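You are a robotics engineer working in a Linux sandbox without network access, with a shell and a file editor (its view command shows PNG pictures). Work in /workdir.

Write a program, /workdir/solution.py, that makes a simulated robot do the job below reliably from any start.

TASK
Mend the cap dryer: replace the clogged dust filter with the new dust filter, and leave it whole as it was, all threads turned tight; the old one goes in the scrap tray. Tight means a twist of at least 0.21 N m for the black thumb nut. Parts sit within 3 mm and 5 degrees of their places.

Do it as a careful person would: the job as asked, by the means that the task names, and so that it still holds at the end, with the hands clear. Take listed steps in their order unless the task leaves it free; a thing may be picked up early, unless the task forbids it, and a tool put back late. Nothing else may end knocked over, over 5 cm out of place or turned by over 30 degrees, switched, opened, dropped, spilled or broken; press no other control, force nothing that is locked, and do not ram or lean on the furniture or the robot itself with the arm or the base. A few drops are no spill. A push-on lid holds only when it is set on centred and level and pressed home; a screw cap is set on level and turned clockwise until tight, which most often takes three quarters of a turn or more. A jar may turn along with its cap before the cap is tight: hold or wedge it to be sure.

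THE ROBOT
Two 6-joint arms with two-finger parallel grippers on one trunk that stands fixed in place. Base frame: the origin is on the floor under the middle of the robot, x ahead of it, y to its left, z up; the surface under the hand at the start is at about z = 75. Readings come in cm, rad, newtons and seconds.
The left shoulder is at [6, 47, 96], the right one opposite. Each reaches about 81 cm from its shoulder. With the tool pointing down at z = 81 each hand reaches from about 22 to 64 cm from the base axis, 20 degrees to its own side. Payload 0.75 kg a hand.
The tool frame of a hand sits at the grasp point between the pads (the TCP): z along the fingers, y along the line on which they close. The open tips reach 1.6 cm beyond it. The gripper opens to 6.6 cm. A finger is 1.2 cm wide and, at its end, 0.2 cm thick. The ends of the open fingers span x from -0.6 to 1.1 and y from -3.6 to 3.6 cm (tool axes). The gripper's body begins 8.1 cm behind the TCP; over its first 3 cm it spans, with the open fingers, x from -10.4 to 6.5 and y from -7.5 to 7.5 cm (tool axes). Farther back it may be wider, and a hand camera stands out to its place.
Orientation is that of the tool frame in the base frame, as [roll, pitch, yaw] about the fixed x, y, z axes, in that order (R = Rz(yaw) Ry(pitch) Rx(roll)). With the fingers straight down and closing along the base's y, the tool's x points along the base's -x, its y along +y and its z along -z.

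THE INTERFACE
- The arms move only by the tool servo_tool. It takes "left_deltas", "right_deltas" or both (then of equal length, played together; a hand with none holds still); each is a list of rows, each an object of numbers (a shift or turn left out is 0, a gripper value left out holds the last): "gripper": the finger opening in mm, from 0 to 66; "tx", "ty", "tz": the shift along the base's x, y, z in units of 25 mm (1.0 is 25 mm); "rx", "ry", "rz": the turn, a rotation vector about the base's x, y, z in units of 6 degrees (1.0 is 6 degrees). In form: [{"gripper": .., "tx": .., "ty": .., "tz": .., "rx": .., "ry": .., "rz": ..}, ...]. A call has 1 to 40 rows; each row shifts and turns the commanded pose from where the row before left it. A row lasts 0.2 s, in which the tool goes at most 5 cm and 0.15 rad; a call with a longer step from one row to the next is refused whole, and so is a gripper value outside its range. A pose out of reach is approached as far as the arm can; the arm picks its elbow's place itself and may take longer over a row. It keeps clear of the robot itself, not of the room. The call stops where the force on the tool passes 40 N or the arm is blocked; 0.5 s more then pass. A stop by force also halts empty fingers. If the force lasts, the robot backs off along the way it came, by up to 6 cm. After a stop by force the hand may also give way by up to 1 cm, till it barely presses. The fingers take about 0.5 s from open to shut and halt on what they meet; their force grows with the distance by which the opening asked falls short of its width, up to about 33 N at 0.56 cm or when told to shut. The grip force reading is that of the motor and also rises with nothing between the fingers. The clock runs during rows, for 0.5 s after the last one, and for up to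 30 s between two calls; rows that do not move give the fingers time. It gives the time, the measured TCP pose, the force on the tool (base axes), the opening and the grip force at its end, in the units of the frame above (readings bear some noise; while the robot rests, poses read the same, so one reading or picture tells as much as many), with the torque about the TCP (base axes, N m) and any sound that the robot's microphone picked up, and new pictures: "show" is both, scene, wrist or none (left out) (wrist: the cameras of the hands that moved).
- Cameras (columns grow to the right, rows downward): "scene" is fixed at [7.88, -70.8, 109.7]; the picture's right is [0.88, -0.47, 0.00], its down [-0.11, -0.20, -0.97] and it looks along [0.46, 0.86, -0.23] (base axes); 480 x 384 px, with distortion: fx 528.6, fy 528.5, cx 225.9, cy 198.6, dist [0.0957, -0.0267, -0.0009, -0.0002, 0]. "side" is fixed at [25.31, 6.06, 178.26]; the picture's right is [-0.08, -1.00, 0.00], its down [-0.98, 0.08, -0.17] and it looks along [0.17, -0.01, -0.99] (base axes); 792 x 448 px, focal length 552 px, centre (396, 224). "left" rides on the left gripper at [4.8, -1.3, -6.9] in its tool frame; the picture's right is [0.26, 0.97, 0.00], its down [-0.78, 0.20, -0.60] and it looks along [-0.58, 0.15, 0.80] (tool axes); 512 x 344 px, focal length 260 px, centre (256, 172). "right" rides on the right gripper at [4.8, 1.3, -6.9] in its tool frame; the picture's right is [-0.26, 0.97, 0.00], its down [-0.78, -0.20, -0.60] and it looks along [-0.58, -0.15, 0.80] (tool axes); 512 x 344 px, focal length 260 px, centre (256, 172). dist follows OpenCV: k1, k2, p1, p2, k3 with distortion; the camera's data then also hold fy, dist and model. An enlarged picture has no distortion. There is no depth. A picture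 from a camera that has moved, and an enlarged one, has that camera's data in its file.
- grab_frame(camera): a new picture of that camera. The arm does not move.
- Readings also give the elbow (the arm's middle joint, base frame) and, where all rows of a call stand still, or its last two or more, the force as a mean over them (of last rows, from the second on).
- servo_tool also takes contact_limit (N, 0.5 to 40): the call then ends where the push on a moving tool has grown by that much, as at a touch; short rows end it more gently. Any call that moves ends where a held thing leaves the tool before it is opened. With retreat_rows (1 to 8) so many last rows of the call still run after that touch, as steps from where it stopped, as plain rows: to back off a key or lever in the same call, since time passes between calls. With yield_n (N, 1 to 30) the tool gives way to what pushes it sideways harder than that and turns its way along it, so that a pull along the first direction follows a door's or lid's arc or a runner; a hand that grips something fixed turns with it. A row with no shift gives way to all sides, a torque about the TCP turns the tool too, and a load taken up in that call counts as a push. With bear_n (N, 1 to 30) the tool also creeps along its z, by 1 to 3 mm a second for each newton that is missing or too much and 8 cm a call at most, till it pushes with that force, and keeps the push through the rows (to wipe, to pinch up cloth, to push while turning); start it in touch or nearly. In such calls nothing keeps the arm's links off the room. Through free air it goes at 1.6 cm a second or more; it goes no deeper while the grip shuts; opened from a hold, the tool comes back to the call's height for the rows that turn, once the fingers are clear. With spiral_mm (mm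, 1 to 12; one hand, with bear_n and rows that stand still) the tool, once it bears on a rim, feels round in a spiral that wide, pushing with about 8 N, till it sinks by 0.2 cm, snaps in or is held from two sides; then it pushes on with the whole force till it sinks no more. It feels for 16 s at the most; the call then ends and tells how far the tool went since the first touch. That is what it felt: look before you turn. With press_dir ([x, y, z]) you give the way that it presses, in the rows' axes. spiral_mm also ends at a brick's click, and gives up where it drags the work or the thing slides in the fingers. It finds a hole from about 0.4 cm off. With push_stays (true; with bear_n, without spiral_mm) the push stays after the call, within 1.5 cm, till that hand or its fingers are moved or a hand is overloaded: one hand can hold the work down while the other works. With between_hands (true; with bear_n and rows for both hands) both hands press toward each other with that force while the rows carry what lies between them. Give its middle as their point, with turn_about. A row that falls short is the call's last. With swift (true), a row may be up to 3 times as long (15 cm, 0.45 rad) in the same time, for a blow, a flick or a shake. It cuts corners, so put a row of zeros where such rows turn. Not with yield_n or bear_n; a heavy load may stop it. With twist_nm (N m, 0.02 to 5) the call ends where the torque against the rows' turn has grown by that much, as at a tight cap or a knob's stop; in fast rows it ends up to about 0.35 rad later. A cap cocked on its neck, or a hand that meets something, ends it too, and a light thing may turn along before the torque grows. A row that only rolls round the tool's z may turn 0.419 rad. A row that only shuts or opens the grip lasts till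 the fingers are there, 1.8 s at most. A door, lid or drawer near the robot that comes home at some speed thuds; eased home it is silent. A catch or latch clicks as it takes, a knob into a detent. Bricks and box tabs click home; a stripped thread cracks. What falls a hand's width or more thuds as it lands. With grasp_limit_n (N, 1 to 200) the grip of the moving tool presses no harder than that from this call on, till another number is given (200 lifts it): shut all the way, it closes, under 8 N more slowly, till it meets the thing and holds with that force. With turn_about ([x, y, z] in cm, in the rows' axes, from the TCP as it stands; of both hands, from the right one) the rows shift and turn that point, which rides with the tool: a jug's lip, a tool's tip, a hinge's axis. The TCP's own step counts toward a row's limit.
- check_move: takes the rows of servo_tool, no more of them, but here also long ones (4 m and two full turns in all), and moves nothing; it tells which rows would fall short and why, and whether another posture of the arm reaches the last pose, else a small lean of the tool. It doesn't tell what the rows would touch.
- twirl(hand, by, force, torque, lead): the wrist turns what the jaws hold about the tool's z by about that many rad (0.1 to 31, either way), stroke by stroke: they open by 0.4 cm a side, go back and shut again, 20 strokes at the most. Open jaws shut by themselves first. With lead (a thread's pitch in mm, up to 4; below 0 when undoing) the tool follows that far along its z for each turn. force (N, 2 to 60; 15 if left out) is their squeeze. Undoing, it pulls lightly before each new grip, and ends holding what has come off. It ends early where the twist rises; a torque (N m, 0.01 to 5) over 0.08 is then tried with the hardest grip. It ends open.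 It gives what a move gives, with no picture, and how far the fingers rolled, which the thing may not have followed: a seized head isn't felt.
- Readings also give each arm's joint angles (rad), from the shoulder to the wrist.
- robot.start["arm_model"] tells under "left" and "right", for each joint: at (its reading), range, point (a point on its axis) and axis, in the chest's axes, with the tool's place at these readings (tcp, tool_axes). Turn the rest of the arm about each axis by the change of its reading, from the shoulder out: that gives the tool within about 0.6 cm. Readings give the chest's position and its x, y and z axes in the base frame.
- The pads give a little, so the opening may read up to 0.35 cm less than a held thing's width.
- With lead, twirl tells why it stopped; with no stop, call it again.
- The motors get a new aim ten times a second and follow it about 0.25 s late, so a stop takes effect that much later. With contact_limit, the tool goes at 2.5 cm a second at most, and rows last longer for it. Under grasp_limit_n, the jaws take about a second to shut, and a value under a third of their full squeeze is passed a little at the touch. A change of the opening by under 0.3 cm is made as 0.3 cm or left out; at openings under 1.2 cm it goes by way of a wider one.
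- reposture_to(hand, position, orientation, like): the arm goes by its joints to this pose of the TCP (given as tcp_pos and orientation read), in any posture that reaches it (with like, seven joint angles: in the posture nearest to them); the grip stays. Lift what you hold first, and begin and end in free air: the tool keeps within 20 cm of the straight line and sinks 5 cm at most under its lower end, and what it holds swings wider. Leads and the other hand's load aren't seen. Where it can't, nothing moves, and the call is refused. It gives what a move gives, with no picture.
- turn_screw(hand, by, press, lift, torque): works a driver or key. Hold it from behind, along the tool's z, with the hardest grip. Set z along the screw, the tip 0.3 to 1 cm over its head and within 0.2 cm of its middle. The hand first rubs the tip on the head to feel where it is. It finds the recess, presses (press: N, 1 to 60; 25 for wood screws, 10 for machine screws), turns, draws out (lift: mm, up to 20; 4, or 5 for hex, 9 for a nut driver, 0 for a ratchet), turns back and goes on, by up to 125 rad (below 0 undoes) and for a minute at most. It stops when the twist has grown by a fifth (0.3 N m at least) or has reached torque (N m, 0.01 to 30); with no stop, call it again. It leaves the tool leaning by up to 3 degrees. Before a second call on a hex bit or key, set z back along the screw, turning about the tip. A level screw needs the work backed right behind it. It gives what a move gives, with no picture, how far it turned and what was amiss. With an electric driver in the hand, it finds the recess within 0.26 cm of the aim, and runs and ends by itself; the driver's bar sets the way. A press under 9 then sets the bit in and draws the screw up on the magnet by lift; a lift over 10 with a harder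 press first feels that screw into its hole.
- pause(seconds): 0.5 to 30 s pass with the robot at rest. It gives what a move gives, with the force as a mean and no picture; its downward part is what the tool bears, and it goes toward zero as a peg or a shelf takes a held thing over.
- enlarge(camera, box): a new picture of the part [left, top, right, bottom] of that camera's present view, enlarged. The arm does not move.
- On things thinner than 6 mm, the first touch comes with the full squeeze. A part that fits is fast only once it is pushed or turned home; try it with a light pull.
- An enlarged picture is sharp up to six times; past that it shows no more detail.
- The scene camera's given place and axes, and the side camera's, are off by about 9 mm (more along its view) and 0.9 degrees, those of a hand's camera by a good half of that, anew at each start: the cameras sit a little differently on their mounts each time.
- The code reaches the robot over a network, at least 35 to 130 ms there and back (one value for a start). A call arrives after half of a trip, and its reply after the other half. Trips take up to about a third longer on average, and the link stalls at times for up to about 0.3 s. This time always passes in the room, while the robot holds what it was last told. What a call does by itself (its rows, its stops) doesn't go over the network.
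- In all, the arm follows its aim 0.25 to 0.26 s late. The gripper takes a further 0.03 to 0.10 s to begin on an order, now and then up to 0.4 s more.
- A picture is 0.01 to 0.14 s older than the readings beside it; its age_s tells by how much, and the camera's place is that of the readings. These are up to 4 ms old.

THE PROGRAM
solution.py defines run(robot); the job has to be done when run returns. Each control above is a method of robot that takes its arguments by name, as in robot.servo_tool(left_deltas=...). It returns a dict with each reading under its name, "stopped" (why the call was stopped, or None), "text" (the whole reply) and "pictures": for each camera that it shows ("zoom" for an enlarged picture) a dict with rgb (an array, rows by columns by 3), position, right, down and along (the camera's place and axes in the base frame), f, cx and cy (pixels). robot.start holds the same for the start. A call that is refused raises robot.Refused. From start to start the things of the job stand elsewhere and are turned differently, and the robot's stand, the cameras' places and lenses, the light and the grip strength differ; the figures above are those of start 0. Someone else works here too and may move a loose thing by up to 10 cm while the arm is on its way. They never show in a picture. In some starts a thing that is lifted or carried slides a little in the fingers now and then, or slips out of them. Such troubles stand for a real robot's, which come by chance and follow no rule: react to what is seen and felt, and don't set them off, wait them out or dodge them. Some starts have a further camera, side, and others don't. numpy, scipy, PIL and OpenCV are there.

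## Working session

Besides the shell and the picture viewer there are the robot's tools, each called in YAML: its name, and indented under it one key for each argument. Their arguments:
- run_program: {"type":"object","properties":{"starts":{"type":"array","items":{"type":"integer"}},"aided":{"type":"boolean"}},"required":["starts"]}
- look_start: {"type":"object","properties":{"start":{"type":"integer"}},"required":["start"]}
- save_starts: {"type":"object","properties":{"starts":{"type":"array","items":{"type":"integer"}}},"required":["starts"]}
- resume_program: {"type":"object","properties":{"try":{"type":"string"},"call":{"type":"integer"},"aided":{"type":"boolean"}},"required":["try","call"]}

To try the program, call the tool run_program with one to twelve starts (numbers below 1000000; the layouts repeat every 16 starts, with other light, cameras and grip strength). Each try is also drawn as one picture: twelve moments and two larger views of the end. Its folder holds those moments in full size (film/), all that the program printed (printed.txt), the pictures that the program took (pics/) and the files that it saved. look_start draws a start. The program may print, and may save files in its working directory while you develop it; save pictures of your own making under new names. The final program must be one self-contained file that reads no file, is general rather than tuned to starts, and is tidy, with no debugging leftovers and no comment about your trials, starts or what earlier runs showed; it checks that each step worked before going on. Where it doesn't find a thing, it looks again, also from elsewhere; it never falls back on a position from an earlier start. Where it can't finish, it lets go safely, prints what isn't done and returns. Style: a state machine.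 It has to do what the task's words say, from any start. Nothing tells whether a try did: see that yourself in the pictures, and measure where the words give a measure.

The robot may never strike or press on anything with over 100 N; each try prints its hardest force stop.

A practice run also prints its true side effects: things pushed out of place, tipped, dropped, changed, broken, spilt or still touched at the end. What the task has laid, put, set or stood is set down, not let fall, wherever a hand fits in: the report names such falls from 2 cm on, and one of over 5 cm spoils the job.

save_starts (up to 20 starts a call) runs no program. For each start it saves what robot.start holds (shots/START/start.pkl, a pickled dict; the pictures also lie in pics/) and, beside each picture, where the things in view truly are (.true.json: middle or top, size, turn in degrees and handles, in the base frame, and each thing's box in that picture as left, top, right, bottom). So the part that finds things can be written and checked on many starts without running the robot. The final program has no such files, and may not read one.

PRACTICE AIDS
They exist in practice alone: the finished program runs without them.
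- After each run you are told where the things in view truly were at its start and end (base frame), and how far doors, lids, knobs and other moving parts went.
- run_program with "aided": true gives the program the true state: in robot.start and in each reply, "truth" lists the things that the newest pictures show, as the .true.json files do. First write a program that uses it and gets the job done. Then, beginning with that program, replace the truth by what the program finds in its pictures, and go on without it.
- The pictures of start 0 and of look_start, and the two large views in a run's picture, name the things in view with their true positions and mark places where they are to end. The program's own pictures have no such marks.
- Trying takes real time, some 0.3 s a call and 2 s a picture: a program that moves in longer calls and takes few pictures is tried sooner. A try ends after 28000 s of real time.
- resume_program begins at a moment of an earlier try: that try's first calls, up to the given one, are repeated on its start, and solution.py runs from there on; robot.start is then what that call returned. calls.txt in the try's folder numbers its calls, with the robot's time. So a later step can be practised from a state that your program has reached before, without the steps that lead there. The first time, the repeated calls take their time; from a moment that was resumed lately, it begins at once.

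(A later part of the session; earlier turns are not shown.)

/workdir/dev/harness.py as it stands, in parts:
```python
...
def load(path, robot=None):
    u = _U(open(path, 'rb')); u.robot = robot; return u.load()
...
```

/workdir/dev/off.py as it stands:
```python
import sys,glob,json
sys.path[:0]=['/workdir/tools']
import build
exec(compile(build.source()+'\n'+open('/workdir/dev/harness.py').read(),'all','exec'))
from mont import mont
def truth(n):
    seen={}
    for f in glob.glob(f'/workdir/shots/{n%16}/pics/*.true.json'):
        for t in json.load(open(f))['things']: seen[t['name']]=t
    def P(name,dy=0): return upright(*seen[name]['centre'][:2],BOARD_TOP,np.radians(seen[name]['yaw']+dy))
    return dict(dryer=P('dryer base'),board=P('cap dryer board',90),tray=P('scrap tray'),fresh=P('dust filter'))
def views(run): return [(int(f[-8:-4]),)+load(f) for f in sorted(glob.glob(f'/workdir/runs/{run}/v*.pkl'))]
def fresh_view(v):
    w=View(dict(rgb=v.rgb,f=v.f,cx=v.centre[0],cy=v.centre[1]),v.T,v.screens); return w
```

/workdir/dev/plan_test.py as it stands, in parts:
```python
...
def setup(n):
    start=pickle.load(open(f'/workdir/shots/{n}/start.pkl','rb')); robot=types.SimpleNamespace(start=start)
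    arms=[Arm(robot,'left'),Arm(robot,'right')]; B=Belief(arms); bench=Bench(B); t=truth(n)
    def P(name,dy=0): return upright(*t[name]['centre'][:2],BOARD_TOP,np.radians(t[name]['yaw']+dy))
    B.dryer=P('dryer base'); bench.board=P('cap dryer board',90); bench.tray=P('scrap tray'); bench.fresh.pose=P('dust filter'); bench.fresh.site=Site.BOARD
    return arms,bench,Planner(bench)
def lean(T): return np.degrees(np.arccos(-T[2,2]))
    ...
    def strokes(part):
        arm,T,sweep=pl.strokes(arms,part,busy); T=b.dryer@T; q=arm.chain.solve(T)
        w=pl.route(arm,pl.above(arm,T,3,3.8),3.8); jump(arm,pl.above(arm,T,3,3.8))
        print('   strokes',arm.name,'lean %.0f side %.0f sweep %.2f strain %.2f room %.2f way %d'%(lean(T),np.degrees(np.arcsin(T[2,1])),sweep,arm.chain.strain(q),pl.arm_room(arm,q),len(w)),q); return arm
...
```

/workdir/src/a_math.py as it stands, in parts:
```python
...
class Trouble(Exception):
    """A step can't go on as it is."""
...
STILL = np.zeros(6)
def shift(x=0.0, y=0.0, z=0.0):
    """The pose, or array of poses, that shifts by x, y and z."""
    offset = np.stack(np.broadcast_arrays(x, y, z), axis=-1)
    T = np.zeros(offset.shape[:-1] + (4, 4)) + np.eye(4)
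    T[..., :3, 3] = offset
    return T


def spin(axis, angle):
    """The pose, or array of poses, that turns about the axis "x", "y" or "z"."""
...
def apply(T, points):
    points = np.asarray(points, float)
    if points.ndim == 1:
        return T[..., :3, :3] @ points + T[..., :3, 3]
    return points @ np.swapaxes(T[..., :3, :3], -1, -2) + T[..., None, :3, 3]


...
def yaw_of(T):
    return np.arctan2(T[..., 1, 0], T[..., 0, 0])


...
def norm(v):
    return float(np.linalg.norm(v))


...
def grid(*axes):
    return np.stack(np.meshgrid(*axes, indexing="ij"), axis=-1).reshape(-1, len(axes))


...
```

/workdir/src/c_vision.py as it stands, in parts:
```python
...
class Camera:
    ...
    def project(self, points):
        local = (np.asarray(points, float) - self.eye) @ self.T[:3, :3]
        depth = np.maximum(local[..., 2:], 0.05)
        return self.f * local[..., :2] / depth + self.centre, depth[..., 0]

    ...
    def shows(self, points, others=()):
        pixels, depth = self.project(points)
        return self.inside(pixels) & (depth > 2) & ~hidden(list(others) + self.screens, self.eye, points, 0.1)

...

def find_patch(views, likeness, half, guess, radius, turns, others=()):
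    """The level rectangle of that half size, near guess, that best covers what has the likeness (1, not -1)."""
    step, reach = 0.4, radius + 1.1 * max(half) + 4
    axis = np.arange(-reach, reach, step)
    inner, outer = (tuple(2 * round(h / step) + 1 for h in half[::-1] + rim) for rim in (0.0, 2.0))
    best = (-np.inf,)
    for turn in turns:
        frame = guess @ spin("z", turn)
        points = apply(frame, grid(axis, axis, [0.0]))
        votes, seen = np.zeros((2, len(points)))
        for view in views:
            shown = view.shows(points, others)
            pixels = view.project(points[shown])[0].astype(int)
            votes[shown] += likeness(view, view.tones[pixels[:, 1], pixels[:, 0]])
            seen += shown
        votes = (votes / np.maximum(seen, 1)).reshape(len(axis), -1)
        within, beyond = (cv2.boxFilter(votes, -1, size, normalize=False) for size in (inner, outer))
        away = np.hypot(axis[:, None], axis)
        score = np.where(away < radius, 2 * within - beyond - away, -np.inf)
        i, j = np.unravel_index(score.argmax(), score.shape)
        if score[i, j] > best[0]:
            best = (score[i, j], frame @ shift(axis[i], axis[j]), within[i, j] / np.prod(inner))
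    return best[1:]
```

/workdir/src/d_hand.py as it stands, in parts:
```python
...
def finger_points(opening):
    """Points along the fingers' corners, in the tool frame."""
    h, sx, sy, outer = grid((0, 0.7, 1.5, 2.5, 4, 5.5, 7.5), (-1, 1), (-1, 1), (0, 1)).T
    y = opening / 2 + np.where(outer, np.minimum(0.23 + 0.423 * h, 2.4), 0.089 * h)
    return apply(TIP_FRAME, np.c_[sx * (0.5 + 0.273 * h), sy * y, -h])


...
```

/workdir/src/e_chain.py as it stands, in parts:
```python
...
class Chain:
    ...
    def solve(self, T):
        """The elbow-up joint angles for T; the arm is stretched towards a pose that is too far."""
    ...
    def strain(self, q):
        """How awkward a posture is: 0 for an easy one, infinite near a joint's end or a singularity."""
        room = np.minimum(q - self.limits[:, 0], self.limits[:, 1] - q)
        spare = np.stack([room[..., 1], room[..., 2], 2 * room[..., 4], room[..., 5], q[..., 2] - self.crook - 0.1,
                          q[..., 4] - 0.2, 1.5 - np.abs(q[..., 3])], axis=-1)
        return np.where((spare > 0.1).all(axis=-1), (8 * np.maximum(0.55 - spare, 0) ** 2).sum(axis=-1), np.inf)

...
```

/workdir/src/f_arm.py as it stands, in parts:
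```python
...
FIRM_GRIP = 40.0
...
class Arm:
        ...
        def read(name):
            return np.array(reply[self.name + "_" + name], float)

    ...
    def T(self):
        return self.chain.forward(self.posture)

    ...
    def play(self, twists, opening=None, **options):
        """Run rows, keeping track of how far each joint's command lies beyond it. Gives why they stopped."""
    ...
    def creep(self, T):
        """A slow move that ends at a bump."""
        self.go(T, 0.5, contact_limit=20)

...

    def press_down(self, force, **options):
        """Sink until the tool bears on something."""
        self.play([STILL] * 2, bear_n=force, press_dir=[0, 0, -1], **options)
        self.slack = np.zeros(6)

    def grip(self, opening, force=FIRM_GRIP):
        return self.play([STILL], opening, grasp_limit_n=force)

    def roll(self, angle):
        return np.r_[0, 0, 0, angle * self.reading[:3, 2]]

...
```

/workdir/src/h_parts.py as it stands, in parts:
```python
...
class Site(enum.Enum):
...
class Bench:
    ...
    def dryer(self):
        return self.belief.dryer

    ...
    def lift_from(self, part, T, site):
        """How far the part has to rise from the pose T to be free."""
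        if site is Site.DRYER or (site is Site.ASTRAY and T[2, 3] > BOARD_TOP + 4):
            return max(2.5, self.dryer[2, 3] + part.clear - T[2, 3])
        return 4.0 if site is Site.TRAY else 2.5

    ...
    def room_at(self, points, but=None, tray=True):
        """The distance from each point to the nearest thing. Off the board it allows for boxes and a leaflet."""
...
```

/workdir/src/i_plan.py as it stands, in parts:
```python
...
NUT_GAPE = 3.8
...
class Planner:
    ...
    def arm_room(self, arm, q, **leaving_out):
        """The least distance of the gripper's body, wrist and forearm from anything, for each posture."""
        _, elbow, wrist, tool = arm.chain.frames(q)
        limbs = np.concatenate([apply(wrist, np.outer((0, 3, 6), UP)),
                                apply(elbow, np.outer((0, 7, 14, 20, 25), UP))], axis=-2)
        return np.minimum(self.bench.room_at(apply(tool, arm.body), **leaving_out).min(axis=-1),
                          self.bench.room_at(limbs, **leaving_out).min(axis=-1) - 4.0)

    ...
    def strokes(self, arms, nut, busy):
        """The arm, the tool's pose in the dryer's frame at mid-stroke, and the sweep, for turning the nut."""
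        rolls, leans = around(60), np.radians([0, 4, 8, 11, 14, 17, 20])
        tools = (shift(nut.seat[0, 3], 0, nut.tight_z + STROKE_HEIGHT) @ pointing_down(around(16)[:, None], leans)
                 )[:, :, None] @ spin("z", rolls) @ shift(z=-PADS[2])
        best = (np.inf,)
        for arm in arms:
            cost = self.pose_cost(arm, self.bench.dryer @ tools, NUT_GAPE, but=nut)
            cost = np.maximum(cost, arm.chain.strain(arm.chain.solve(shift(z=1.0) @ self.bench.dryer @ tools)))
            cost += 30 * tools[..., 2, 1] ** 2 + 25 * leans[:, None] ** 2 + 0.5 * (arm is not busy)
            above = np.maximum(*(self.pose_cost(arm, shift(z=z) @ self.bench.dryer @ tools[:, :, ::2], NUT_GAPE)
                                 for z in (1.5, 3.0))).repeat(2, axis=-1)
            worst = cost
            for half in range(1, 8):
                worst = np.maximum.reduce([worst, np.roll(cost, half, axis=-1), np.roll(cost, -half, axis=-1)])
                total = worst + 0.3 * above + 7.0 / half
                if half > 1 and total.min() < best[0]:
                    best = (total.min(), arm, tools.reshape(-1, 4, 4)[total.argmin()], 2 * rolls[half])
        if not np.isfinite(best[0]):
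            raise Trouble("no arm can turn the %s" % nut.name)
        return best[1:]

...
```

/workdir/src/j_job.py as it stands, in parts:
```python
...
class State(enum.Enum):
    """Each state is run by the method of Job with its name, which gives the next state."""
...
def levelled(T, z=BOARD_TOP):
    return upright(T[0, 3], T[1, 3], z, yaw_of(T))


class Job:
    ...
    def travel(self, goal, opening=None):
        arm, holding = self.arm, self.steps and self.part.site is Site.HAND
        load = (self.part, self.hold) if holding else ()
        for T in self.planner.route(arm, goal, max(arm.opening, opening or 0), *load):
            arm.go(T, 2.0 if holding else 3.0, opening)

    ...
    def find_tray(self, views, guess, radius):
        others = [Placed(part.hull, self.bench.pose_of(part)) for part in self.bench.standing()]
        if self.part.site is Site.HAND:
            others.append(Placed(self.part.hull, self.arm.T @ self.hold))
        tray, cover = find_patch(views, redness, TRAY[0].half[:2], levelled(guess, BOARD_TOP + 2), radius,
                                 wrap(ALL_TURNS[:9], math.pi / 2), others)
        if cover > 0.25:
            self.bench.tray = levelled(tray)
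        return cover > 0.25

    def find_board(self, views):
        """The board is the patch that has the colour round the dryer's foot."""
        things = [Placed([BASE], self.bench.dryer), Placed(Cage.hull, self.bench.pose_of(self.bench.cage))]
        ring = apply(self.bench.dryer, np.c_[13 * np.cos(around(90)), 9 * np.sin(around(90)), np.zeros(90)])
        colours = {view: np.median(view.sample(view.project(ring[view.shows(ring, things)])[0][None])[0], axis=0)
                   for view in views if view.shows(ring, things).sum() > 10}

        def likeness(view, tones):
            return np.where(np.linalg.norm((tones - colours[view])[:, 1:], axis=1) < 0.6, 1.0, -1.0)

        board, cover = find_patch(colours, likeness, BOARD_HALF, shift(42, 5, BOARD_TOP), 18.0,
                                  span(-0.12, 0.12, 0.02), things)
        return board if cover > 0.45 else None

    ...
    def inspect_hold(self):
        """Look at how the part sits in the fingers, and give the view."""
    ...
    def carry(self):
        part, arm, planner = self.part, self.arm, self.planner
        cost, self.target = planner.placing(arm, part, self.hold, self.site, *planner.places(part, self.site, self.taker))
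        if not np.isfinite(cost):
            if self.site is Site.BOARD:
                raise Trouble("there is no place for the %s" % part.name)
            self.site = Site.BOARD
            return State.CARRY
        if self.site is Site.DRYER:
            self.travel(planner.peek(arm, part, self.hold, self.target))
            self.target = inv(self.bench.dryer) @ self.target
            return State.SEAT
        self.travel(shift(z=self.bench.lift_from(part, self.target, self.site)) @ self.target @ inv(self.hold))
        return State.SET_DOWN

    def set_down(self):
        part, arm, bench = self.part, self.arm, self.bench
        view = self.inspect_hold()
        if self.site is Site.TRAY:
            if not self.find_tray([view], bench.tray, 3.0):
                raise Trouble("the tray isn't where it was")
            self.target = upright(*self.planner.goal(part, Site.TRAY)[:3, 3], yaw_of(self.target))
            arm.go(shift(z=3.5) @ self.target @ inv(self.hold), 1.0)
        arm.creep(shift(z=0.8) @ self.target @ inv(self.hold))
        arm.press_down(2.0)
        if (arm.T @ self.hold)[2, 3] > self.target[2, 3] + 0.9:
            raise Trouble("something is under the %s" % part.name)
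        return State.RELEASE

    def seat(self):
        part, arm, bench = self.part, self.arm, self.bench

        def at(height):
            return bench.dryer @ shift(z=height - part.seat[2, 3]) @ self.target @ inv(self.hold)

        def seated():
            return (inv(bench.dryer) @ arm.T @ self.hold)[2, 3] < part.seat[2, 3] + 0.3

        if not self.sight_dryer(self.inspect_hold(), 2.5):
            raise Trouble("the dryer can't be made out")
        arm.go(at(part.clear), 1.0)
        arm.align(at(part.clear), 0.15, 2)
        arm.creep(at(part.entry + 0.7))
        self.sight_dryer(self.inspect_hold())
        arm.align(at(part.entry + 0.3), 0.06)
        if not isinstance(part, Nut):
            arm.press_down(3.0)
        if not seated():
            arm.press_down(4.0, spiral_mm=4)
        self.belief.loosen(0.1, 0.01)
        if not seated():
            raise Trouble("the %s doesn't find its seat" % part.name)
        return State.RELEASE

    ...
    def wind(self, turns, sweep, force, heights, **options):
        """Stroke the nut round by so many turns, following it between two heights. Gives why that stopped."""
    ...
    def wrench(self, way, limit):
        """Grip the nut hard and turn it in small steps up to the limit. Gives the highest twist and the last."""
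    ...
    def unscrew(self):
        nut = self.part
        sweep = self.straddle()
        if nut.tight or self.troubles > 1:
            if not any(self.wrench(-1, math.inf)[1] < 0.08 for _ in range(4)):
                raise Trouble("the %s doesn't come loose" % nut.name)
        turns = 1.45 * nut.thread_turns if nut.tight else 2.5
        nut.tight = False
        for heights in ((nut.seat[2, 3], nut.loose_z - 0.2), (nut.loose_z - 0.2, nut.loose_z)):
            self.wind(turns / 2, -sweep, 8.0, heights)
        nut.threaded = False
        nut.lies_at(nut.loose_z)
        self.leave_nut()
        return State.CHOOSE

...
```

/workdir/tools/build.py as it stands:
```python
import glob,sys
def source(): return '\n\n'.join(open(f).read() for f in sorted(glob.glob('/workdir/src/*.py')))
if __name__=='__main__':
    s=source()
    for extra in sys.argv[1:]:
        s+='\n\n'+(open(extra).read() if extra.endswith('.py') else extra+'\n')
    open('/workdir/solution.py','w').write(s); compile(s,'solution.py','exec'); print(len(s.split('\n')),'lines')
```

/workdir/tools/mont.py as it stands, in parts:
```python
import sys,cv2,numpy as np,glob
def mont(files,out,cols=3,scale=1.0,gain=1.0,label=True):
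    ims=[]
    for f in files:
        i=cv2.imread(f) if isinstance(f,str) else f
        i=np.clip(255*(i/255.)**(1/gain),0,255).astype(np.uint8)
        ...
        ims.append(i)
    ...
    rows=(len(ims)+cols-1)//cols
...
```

View /workdir/v/m.png

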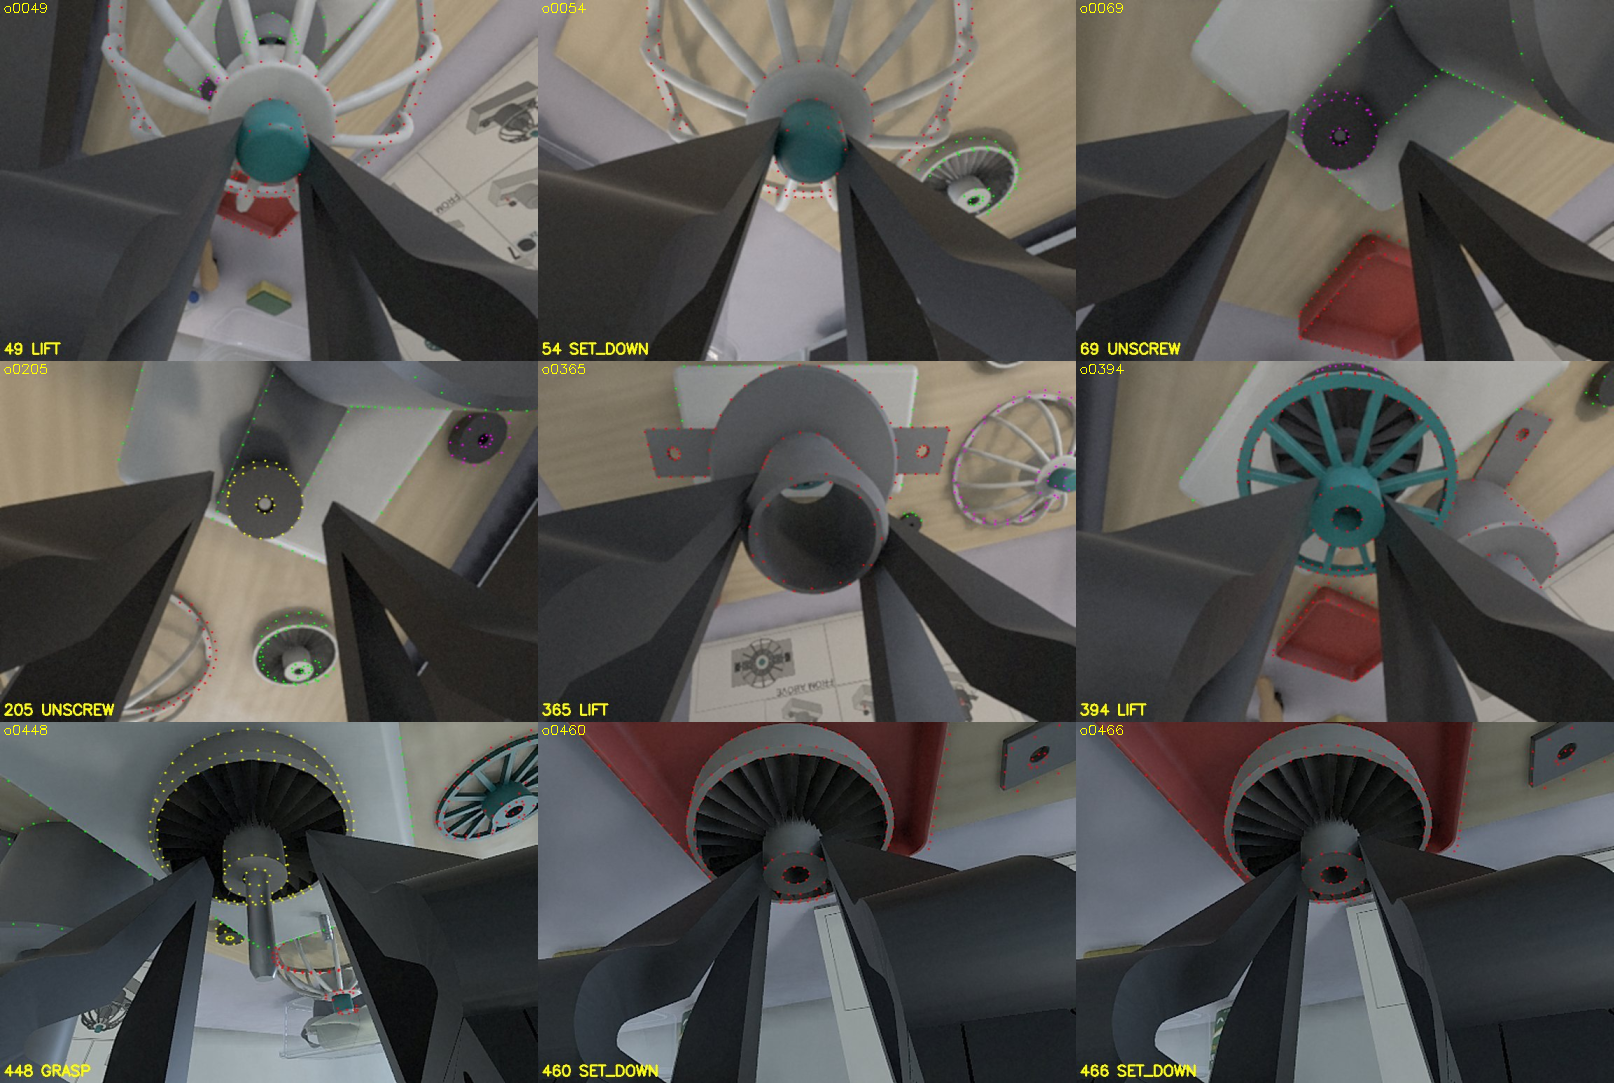

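```bash
cd /workdir; python3 - <<'E'
p='src/c_vision.py'; s=open(p).read()
a=s.index("def find_patch(")
s=s[:a]+'''def find_patch(views, likeness, half, guess, radius, turns, others=()):
    """The level rectangle of that half size, near guess, that best covers what has the likeness (1, not -1).

    Gives its pose, and the mean likeness of what is seen of it.
    """
    step, reach = 0.4, radius + norm(half) + 3
    axis = np.arange(-round(reach / step), round(reach / step) + 1) * step
    points = apply(guess, grid(axis, axis, [0.0]))
    votes, seen = np.zeros((2, len(points)))
    for view in views:
        shown = view.shows(points, others)
        pixels = view.project(points[shown])[0].astype(int)
        votes[shown] += likeness(view, view.tones[pixels[:, 1], pixels[:, 0]])
        seen += shown
    chart = np.c_[votes / np.maximum(seen, 1), seen > 0].reshape(len(axis), len(axis), 2)
    inner, outer = (tuple(2 * round(h / step) + 1 for h in half[::-1] + rim) for rim in (0.0, 2.0))
    away, best = np.hypot(axis[:, None], axis), (-np.inf,)
    for turn in turns:
        back = cv2.getRotationMatrix2D((len(axis) // 2,) * 2, -math.degrees(turn), 1.0)
        turned = cv2.warpAffine(chart, back, chart.shape[:2])
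        within, beyond = (cv2.boxFilter(turned, -1, size, normalize=False) for size in (inner, outer))
        score = np.where(away < radius, 2 * within[..., 0] - beyond[..., 0] - away, -np.inf)
        i, j = np.unravel_index(score.argmax(), score.shape)
        if score[i, j] > best[0]:
            cover = within[i, j, 0] / max(within[i, j, 1], 0.2 * np.prod(inner))
            best = (score[i, j], guess @ spin("z", turn) @ shift(axis[i], axis[j]), cover)
    return best[1:]
'''
open(p,'w').write(s)
p='src/f_arm.py'; s=open(p).read()
a=s.index("    def press_down("); b=s.index("    def grip(")
s=s[:a]+'''    def press_down(self, force, **options):
        """Sink until the tool bears on something."""
        for _ in range(1 if options else 12):
            height = self.T[2, 3]
            self.play([STILL] * 8, bear_n=force, press_dir=[0, 0, -1], **options)
            self.slack = np.zeros(6)
            if height - self.T[2, 3] < 0.12:
                break

'''+s[b:]
open(p,'w').write(s)
p='src/j_job.py'; s=open(p).read()
s=s.replace("arm.press_down(2.0)\n        if","arm.press_down(3.0)\n        if")
s=s.replace('''        if cover > 0.25:
            self.bench.tray = levelled(tray)
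        return cover > 0.25''','''        if cover > 0.4:
            self.bench.tray = levelled(tray)
        return cover > 0.4''')
s=s.replace("return board if cover > 0.45 else None","return board if cover > 0.5 else None")
open(p,'w').write(s)
E
cat dev/t2.py
```

```text
exec(open('/workdir/dev/off.py').read())
TT=pickle.load(open('/workdir/v/true_tools.pkl','rb'))
for run in ('027_start4','027_start0','027_start3'):
    n=int(run.split('start')[1]); t=truth(n); D=t['dryer']; vs=[]
    for k,v,job in views(run):
        v=fresh_view(v); a=job.arm
        for x in job.arms: x.offsets=np.zeros(6); x.travel=np.zeros(6)
        job.belief.__init__(job.arms); a.place_view(v); rel=inv(D)@TT[run,k]
        def err():
            if job.bench.dryer is None: return 'none'
            E=job.bench.dryer@spin('z',np.pi*round((yaw_of(D)-yaw_of(job.bench.dryer))/np.pi))
            return fmt(twist_between(D,TT[run,k]@inv(a.T)@E))
        t0=time.time(); job.find_dryer(v); e1=err(); t1=time.time()-t0
        for x in job.arms: x.offsets=np.zeros(6)
        job.belief.__init__(job.arms); job.belief.dryer=D.copy(); job.belief.P[12:,12:]=spread_of(.4,.4,.2,.02); a.place_view(v)
        t0=time.time(); ok=job.sight_dryer(v,3.0)
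        print(n,k,'find',e1,'%.1fs'%t1,' | sight',ok,err(),'%.1fs'%(time.time()-t0)); vs.append(v)
    t0=time.time(); B=job.find_board(vs[:4]); print('board',B is not None and fmt(twist_between(t['board'],B)),time.time()-t0)
    t0=time.time(); print('tray',job.find_tray(vs[:4],t['board'],34),fmt(twist_between(t['tray'],job.bench.tray)),time.time()-t0)
    job.bench.fresh.site=None
    for v in vs[:6]:
        t0=time.time(); f=job.find_loose(v,job.bench.fresh,t['board'],32); print('  filter',f and ('%.2f/%d'%(f.share,f.count),(f.T-t['fresh'])[:3,3]),'%.1f'%(time.time()-t0))
```

```bash
cd /workdir; python3 dev/t2.py 2>&1 | grep -v "find\|filter"; cat > /tmp/t.py <<'E'
exec(open('/workdir/dev/off.py').read())
for k in (460,466):
    v,job=load('/workdir/runs/029_start4/v%04d.pkl'%k); print(job.bench.tray[:3,3],job.find_tray([v],job.bench.tray,3.0),job.bench.tray[:3,3],np.degrees(yaw_of(job.bench.tray)))
E
python3 /tmp/t.py
```

```text
board [-0.2  0.4  0. ] [0. 0. 0.] 0.8495056629180908
tray True [-0.2  0.1  0. ] [ 0.  0. 90.] 0.8281190395355225
board [ 0.21 -0.04  0.  ] [0.  0.  1.1] 0.8850119113922119
tray True [-0.1 -0.3  0. ] [ 0.  0. 90.] 0.8436610698699951
board [0.25 0.23 0.  ] [0.  0.  0.1] 0.679685115814209
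tray True [0.02 0.18 0.  ] [ 0.  0. 90.] 0.7842645645141602
[ 46.72 -11.88  75.8 ] True [ 49.12 -12.28  75.8 ] 0.0
[ 46.72 -11.88  75.8 ] True [ 49.52 -11.88  75.8 ] 0.0
```

```bash
cd /workdir; python3 - <<'E'
p='src/c_vision.py'; s=open(p).read()
s=s.replace('''        within, beyond = (cv2.boxFilter(turned, -1, size, normalize=False) for size in (inner, outer))
        score = np.where(away < radius, 2 * within[..., 0] - beyond[..., 0] - away, -np.inf)
''','''        within, wider = (cv2.boxFilter(turned, -1, size, normalize=False) for size in (inner, outer))
        spilt = (wider - within).sum(axis=-1) / 2
        score = np.where(away < radius, within[..., 0] - spilt - 3 * away, -np.inf)
''')
open(p,'w').write(s)
E
python3 dev/t2.py 2>&1 | grep -v "find\|filter"; sed -i 's/,3.0)/,12.0)/' /tmp/t.py; python3 /tmp/t.py
```

```text
board [-0.2  0.4  0. ] [0. 0. 0.] 1.0851247310638428
tray True [-0.2  0.1  0. ] [ 0.  0. 90.] 1.093555212020874
board [ 0.21 -0.04  0.  ] [0.  0.  1.1] 0.8964114189147949
tray True [-0.1 -0.3  0. ] [ 0.  0. 90.] 0.906898021697998
board [0.25 0.23 0.  ] [0.  0.  0.1] 0.6978356838226318
tray True [0.02 0.18 0.  ] [ 0.  0. 90.] 0.8367106914520264
[ 46.72 -11.88  75.8 ] True [ 46.32 -11.88  75.8 ] 0.0
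[ 46.72 -11.88  75.8 ] True [ 46.72 -11.88  75.8 ] 0.0
```

```bash
cd /workdir; python3 - <<'E'
p='src/j_job.py'; s=open(p).read()
a=s.index("    def set_down(self):"); b=s.index("    def seat(self):")
s=s[:a]+'''    def set_down(self):
        part, arm, bench = self.part, self.arm, self.bench
        view = self.inspect_hold()
        if self.site is Site.TRAY:
            if not self.find_tray([view], bench.tray, 12.0):
                raise Trouble("the tray isn't where it was")
            if norm((bench.tray - self.target)[:2, 3]) > 1.0:
                return State.CARRY
        arm.creep(shift(z=0.7) @ self.target @ inv(self.hold))
        arm.press_down(3.0)
        if (arm.T @ self.hold)[2, 3] > self.target[2, 3] + 0.7:
            raise Trouble("something is under the %s" % part.name)
        return State.RELEASE

'''+s[b:]
s=s.replace('''        self.travel(shift(z=self.bench.lift_from(part, self.target, self.site)) @ self.target @ inv(self.hold))
''','''        self.travel(shift(z=self.bench.lift_from(part, self.target, self.site)) @ self.target @ inv(self.hold))
''')
s=s.replace('''        if nut.tight or self.troubles > 1:
            if not any(self.wrench(-1, math.inf)[1] < 0.08 for _ in range(4)):
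                raise Trouble("the %s doesn't come loose" % nut.name)
        turns = 1.45 * nut.thread_turns if nut.tight else 2.5
''','''        if nut.tight or self.troubles > 1:
            self.wind(0.35, -0.4, FIRM_GRIP, (nut.tight_z, nut.tight_z))
        turns = 1.4 * nut.thread_turns if nut.tight else 2.5
''')
open(p,'w').write(s)
p='src/h_parts.py'; s=open(p).read()
s=s.replace("return 4.0 if site is Site.TRAY else 2.5","return 5.0 if site is Site.TRAY else 2.5")
open(p,'w').write(s)
E
python3 tools/build.py dev/harness.py "RESUME='/workdir/runs/029_start4/s0455.pkl'" "STOP=lambda j: j.troubles>1 or len(j.steps)<4"; sed -n 453,457p runs/029_start4/calls.txt; ls runs/029_start4/s04*
```

```text
1903 lines
453 1032.5 s servo_tool
454 1033.3 s servo_tool
455 1033.3 s grab_frame
456 1036.0 s servo_tool
457 1039.2 s servo_tool
runs/029_start4/s0401.pkl
runs/029_start4/s0406.pkl
runs/029_start4/s0412.pkl
runs/029_start4/s0419.pkl
runs/029_start4/s0423.pkl
runs/029_start4/s0426.pkl
runs/029_start4/s0430.pkl
runs/029_start4/s0435.pkl
runs/029_start4/s0437.pkl
runs/029_start4/s0443.pkl
runs/029_start4/s0451.pkl
runs/029_start4/s0455.pkl
runs/029_start4/s0458.pkl
runs/029_start4/s0460.pkl
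runs/029_start4/s0463.pkl
runs/029_start4/s0464.pkl
runs/029_start4/s0466.pkl
```

```bash
cd /workdir; cat > /tmp/t.py <<'E'
import sys; sys.argv=['x']
src=open('/workdir/dev/plan_test.py').read().split("if __name__")[0]; exec(src)
for n in range(16):
    arms,b,pl=setup(n); b.cage.site=None
    out=[]
    for nut in b.nuts:
        try:
            arm,T,sweep=pl.strokes(arms,nut,arms[0]); T=b.dryer@T
            tools=T@spin('z',np.linspace(-sweep/2,sweep/2,9)); q=arm.chain.solve(tools)
            out.append('%-5s lean %2.0f side %3.0f sweep %.2f strain %.2f body %.2f fing %.2f'%(arm.name,lean(T),np.degrees(np.arcsin(T[2,1])),sweep,arm.chain.strain(q).max(),pl.arm_room(arm,q).min(),b.room_at(apply(tools,finger_points(NUT_GAPE)),but=nut).min()))
        except Trouble as e: out.append(str(e))
    print(n,' | '.join(out))
E
cat dev/load.py; python3 /tmp/t.py; sed -i 's|7.0 / half|14.0 / half|' src/i_plan.py; python3 /tmp/t.py
```

```text
import glob,sys,pickle
sys.path[:0]=['/workdir/dev','/workdir/tools']
for _f in sorted(glob.glob('/workdir/src/*.py')): exec(compile(open(_f).read(),_f,'exec'))
np.set_printoptions(precision=2, suppress=True, linewidth=170)
from mont import mont
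def bright(rgb,g=1.4): return np.ascontiguousarray(np.clip(255*(rgb[...,::-1]/255.)**(1/g),0,255).astype(np.uint8))
def dots(im,U,col=(0,255,0),s=1,r=14):
    for q in U: cv2.circle(im,tuple(np.int32((q*s-.5)*16)),r,col,-1,cv2.LINE_AA,4)
0 left  lean  8 side   2 sweep 0.63 strain 0.63 body 1.08 fing 0.28 | right lean 17 side   5 sweep 0.63 strain 1.74 body 1.64 fing 0.16
1 left  lean 11 side  -0 sweep 1.47 strain 0.81 body 0.73 fing 0.27 | left  lean  8 side   7 sweep 0.42 strain 0.53 body 1.30 fing 0.24
2 left  lean 11 side  -0 sweep 1.47 strain 0.82 body 0.73 fing 0.27 | right lean 14 side   6 sweep 1.05 strain 1.85 body 1.05 fing 0.18
3 left  lean 11 side  -2 sweep 1.47 strain 1.03 body 0.72 fing 0.27 | right lean 14 side   0 sweep 1.26 strain 0.00 body 1.10 fing 0.30
4 left  lean 11 side   2 sweep 0.84 strain 0.00 body 1.08 fing 0.32 | left  lean  8 side   4 sweep 0.84 strain 0.10 body 1.00 fing 0.35
5 left  lean 11 side   1 sweep 1.05 strain 0.00 body 1.16 fing 0.37 | left  lean  8 side   4 sweep 0.84 strain 0.25 body 1.00 fing 0.35
6 left  lean 11 side   2 sweep 0.84 strain 0.02 body 1.08 fing 0.32 | right lean 17 side   7 sweep 1.05 strain 1.11 body 0.77 fing 0.15
7 left  lean 11 side  -0 sweep 1.47 strain 0.65 body 0.73 fing 0.27 | left  lean  4 side   2 sweep 0.63 strain 0.44 body 0.93 fing 0.17
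8 left  lean 11 side  -3 sweep 1.47 strain 0.78 body 0.79 fing 0.27 | right lean 14 side   0 sweep 1.26 strain 0.01 body 1.10 fing 0.30
9 left  lean 11 side   1 sweep 1.05 strain 0.00 body 1.16 fing 0.37 | left  lean  8 side   4 sweep 0.84 strain 0.40 body 1.00 fing 0.35
10 left  lean  8 side   2 sweep 0.63 strain 0.16 body 1.50 fing 0.41 | right lean 11 side   1 sweep 0.84 strain 1.09 body 1.18 fing 0.29
11 left  lean 11 side   1 sweep 1.05 strain 0.05 body 1.16 fing 0.37 | left  lean  8 side   8 sweep 0.63 strain 0.36 body 1.30 fing 0.28
12 left  lean 11 side   1 sweep 1.05 strain 0.00 body 1.16 fing 0.37 | left  lean 11 side   1 sweep 1.05 strain 0.00 body 1.16 fing 0.37
13 left  lean 14 side   0 sweep 1.26 strain 0.00 body 1.10 fing 0.30 | left  lean  8 side   4 sweep 0.84 strain 0.00 body 1.00 fing 0.35
14 left  lean 14 side   0 sweep 1.26 strain 0.05 body 1.10 fing 0.30 | right lean 14 side   0 sweep 1.26 strain 0.02 body 1.10 fing 0.30
15 left  lean 11 side  -0 sweep 1.47 strain 0.70 body 0.73 fing 0.27 | left  lean  4 side   2 sweep 0.63 strain 0.40 body 0.93 fing 0.17
0 left  lean 14 side  -3 sweep 1.05 strain 0.74 body 1.05 fing 0.30 | right lean 20 side   2 sweep 1.05 strain 1.70 body 1.92 fing 0.29
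1 left  lean 11 side  -0 sweep 1.47 strain 0.81 body 0.73 fing 0.27 | left  lean 11 side  11 sweep 0.63 strain 0.85 body 1.14 fing 0.19
2 left  lean 11 side  -0 sweep 1.47 strain 0.82 body 0.73 fing 0.27 | right lean 14 side   6 sweep 1.05 strain 1.85 body 1.05 fing 0.18
3 left  lean 11 side  -2 sweep 1.47 strain 1.03 body 0.72 fing 0.27 | right lean 11 side   2 sweep 1.47 strain 0.91 body 0.72 fing 0.27
4 left  lean 11 side   1 sweep 1.47 strain 0.33 body 0.77 fing 0.28 | left  lean  8 side   3 sweep 1.05 strain 0.10 body 0.79 fing 0.36
5 left  lean 11 side   1 sweep 1.05 strain 0.00 body 1.16 fing 0.37 | left  lean 11 side   5 sweep 1.47 strain 0.13 body 0.62 fing 0.20
6 left  lean 11 side   1 sweep 1.47 strain 0.51 body 0.77 fing 0.28 | right lean 17 side   7 sweep 1.05 strain 1.11 body 0.77 fing 0.15
7 left  lean 11 side  -0 sweep 1.47 strain 0.65 body 0.73 fing 0.27 | right lean 14 side   1 sweep 1.26 strain 0.15 body 1.07 fing 0.30
8 left  lean 11 side  -3 sweep 1.47 strain 0.78 body 0.79 fing 0.27 | right lean 14 side   0 sweep 1.26 strain 0.01 body 1.10 fing 0.30
9 left  lean 11 side   1 sweep 1.05 strain 0.00 body 1.16 fing 0.37 | left  lean 11 side   5 sweep 1.47 strain 0.25 body 0.62 fing 0.20
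10 left  lean 11 side   2 sweep 0.84 strain 0.33 body 1.38 fing 0.37 | right lean 14 side   1 sweep 1.05 strain 0.84 body 1.05 fing 0.41
11 left  lean 11 side   1 sweep 1.05 strain 0.05 body 1.16 fing 0.37 | left  lean 11 side   5 sweep 1.47 strain 0.61 body 0.62 fing 0.20
12 left  lean 11 side   1 sweep 1.05 strain 0.00 body 1.16 fing 0.37 | left  lean 11 side   1 sweep 1.05 strain 0.00 body 1.16 fing 0.37
13 left  lean 11 side  -1 sweep 1.47 strain 0.80 body 0.83 fing 0.28 | left  lean 11 side   1 sweep 1.05 strain 0.02 body 1.16 fing 0.37
14 left  lean 11 side  -3 sweep 1.47 strain 1.35 body 0.79 fing 0.27 | right lean 14 side   0 sweep 1.26 strain 0.02 body 1.10 fing 0.30
15 left  lean 11 side  -0 sweep 1.47 strain 0.70 body 0.73 fing 0.27 | left  lean 11 side   5 sweep 1.47 strain 0.66 body 0.62 fing 0.20
```

```bash
cd /workdir; sed -i 's|14.0 / half|11.0 / half|' src/i_plan.py; python3 tools/build.py dev/harness.py "STOP=lambda j: j.troubles>3"
```

```text
1900 lines
```

run_program:
  starts: [4,3]
  aided: true

```text
start 4: the program ran to its end; ended at 479 s after 193 calls; force stops 0; side effects: none; picture: runs/030_start4/film.png
truly, at the start (base frame, cm): dryer base middle [34.0, 10.4, 81.5], turned -103.0 degrees; dust filter middle [29.4, 32.5, 77.0], turned 156.0 degrees; air hood middle [34.0, 10.4, 88.0], turned -103.0 degrees; dome cage middle [34.0, 10.4, 93.1], turned -103.0 degrees; black thumb nut middle [35.9, 18.4, 82.5], turned -103.0 degrees; black thumb nut middle [32.2, 2.4, 82.5], turned -103.0 degrees; dryer scrap top [46.4, -11.9, 76.2], turned -90.0 degrees; cap dryer board middle [36.6, 12.6, 75.4], turned -90.0 degrees; scrap tray middle [46.4, -11.9, 77.0], turned -90.0 degrees; cap dryer leaflet middle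 [70.8, 7.0, 88.3], turned -91.0 degrees; box lid middle [51.3, 60.8, 85.0], turned -88.0 degrees
truly, at the end (base frame, cm): dryer base middle [34.6, 9.3, 81.5], turned -99.0 degrees; dust filter middle [29.7, 32.1, 77.0], turned 157.0 degrees; charcoal filter middle [34.6, 9.3, 84.8], turned -100.0 degrees; filter guard middle [34.6, 9.3, 86.6], turned -96.0 degrees; air hood middle [34.5, 9.3, 88.0], turned -99.0 degrees; dome cage middle [44.2, 29.6, 79.7], turned 30.0 degrees; black thumb nut middle [35.9, 17.4, 82.5], turned -100.0 degrees; black thumb nut middle [35.4, 0.0, 82.6], turned 102.0 degrees; dryer scrap top [46.9, -12.2, 76.2], turned -90.0 degrees; box lid middle [51.3, 60.8, 85.0], turned -88.0 degrees; lint roller roll middle [47.2, -50.7, 77.6], turned to 0.0 degrees (shut 0.0, open 360.0); cap brush middle [45.9, -32.8, 76.6], turned -62.0 degrees; lint roller middle [46.5, -55.8, 77.6], turned 82.0 degrees; baseball cap middle [54.4, 60.4, 82.4], its own corners [[41.5, 68.4, 78.8], [41.5, 54.1, 77.7], [62.3, 53.0, 81.0], [62.0, 66.6, 83.2]], 71% lying open; baseball cap middle [52.2, 61.4, 79.9], its own corners [[37.3, 68.0, 76.5], [38.3, 53.0, 76.3], [59.3, 53.8, 76.5], [65.0, 70.7, 81.2]], 68% lying open; storage box middle [51.3, 60.8, 80.0], turned -88.0 degrees
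truly, parts that move: lint roller roll turns from 0 (shut) to 360 (open) degrees: 0 at the start, 0 to 0 on the way, 0 at the end
121 t=306 real=225 RECOVER first thumb nut !!!!!! the first thumb nut doesn't come off
173 t=421 real=316 RECOVER first thumb nut !!!!!! the first thumb nut doesn't come off
190 t=466 real=352 GIVE_UP first thumb nut !!!!!! the first thumb nut can't be found
190 t=466 real=352 GIVE_UP first thumb nut !!!!!! the first thumb nut can't be found
Stopped, because the first thumb nut can't be found. Not done: first thumb nut to the board; second thumb nut to the board; air hood to the board; filter guard to the board; charcoal filter to the board; clogged dust filter to the tray; new dust filter to the dryer; charcoal filter to the dryer; fil

start 3: the program ran to its end; ended at 914 s after 336 calls; force stops 0; side effects: dryer base is still touched; picture: runs/030_start3/film.png
truly, at the start (base frame, cm): dryer base middle [36.7, -8.9, 81.5], turned -98.0 degrees; dust filter middle [36.0, 21.9, 77.0], turned 78.0 degrees; air hood middle [36.7, -8.9, 88.0], turned -98.0 degrees; dome cage middle [36.7, -8.9, 93.1], turned -98.0 degrees; black thumb nut middle [37.8, -0.8, 82.5], turned -98.0 degrees; black thumb nut middle [35.5, -17.0, 82.5], turned -98.0 degrees; dryer scrap top [53.5, -27.2, 76.2], turned -89.0 degrees; cap dryer board middle [43.1, -2.8, 75.4], turned -89.0 degrees; scrap tray middle [53.5, -27.2, 77.0], turned -89.0 degrees; cap brush middle [50.9, -47.8, 76.6], turned -62.0 degrees; cap dryer leaflet middle [76.0, 1.5, 88.3], turned -84.0 degrees
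truly, at the end (base frame, cm): dryer base middle [39.2, -6.4, 81.5], turned -103.0 degrees; dust filter middle [37.6, 21.3, 77.0], turned 78.0 degrees; air hood middle [39.2, -6.6, 88.0], turned -104.0 degrees; dome cage middle [49.5, 11.7, 79.7], turned -120.0 degrees; black thumb nut middle [40.2, 8.5, 77.1], turned 69.0 degrees; black thumb nut middle [37.2, -26.6, 76.5], turned -80.0 degrees; dryer scrap top [54.6, -28.0, 76.2], turned -90.0 degrees; cap dryer board middle [44.4, -3.6, 75.4], turned -90.0 degrees; scrap tray middle [54.6, -28.0, 77.0], turned -90.0 degrees; cap dryer leaflet middle [76.0, 1.5, 88.3], turned -84.0 degrees; cap brush middle [50.9, -47.8, 76.6], turned -62.0 degrees
truly, parts that move: lint roller roll turns from 0 (shut) to 360 (open) degrees: 0 at the start, 0 to 0 on the way, 0 at the end
66 t=136 real=101 RECOVER dome cage !!!!!! the dome cage isn't where it was
192 t=514 real=381 RECOVER second thumb nut !!!!!! the second thumb nut doesn't come off
235 t=639 real=497 RECOVER second thumb nut !!!!!! the second thumb nut doesn't come off
283 t=766 real=594 RECOVER second thumb nut !!!!!! the second thumb nut doesn't come off
336 t=914 real=689 RECOVER second thumb nut !!!!!! the fingers missed the second thumb nut
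    332 sight ok 0.52/93 tool rel [-0.01  0.01 -0.01] [-0.  0. -0.] dryer [38.29 -7.38 75.75] 75.8 off [ 0.3 -0.7  1.4  3.7 -2.5 -2. ]
336 t=914 real=689 RECOVER second thumb nut !!!!!! the fingers missed the second thumb nut
```

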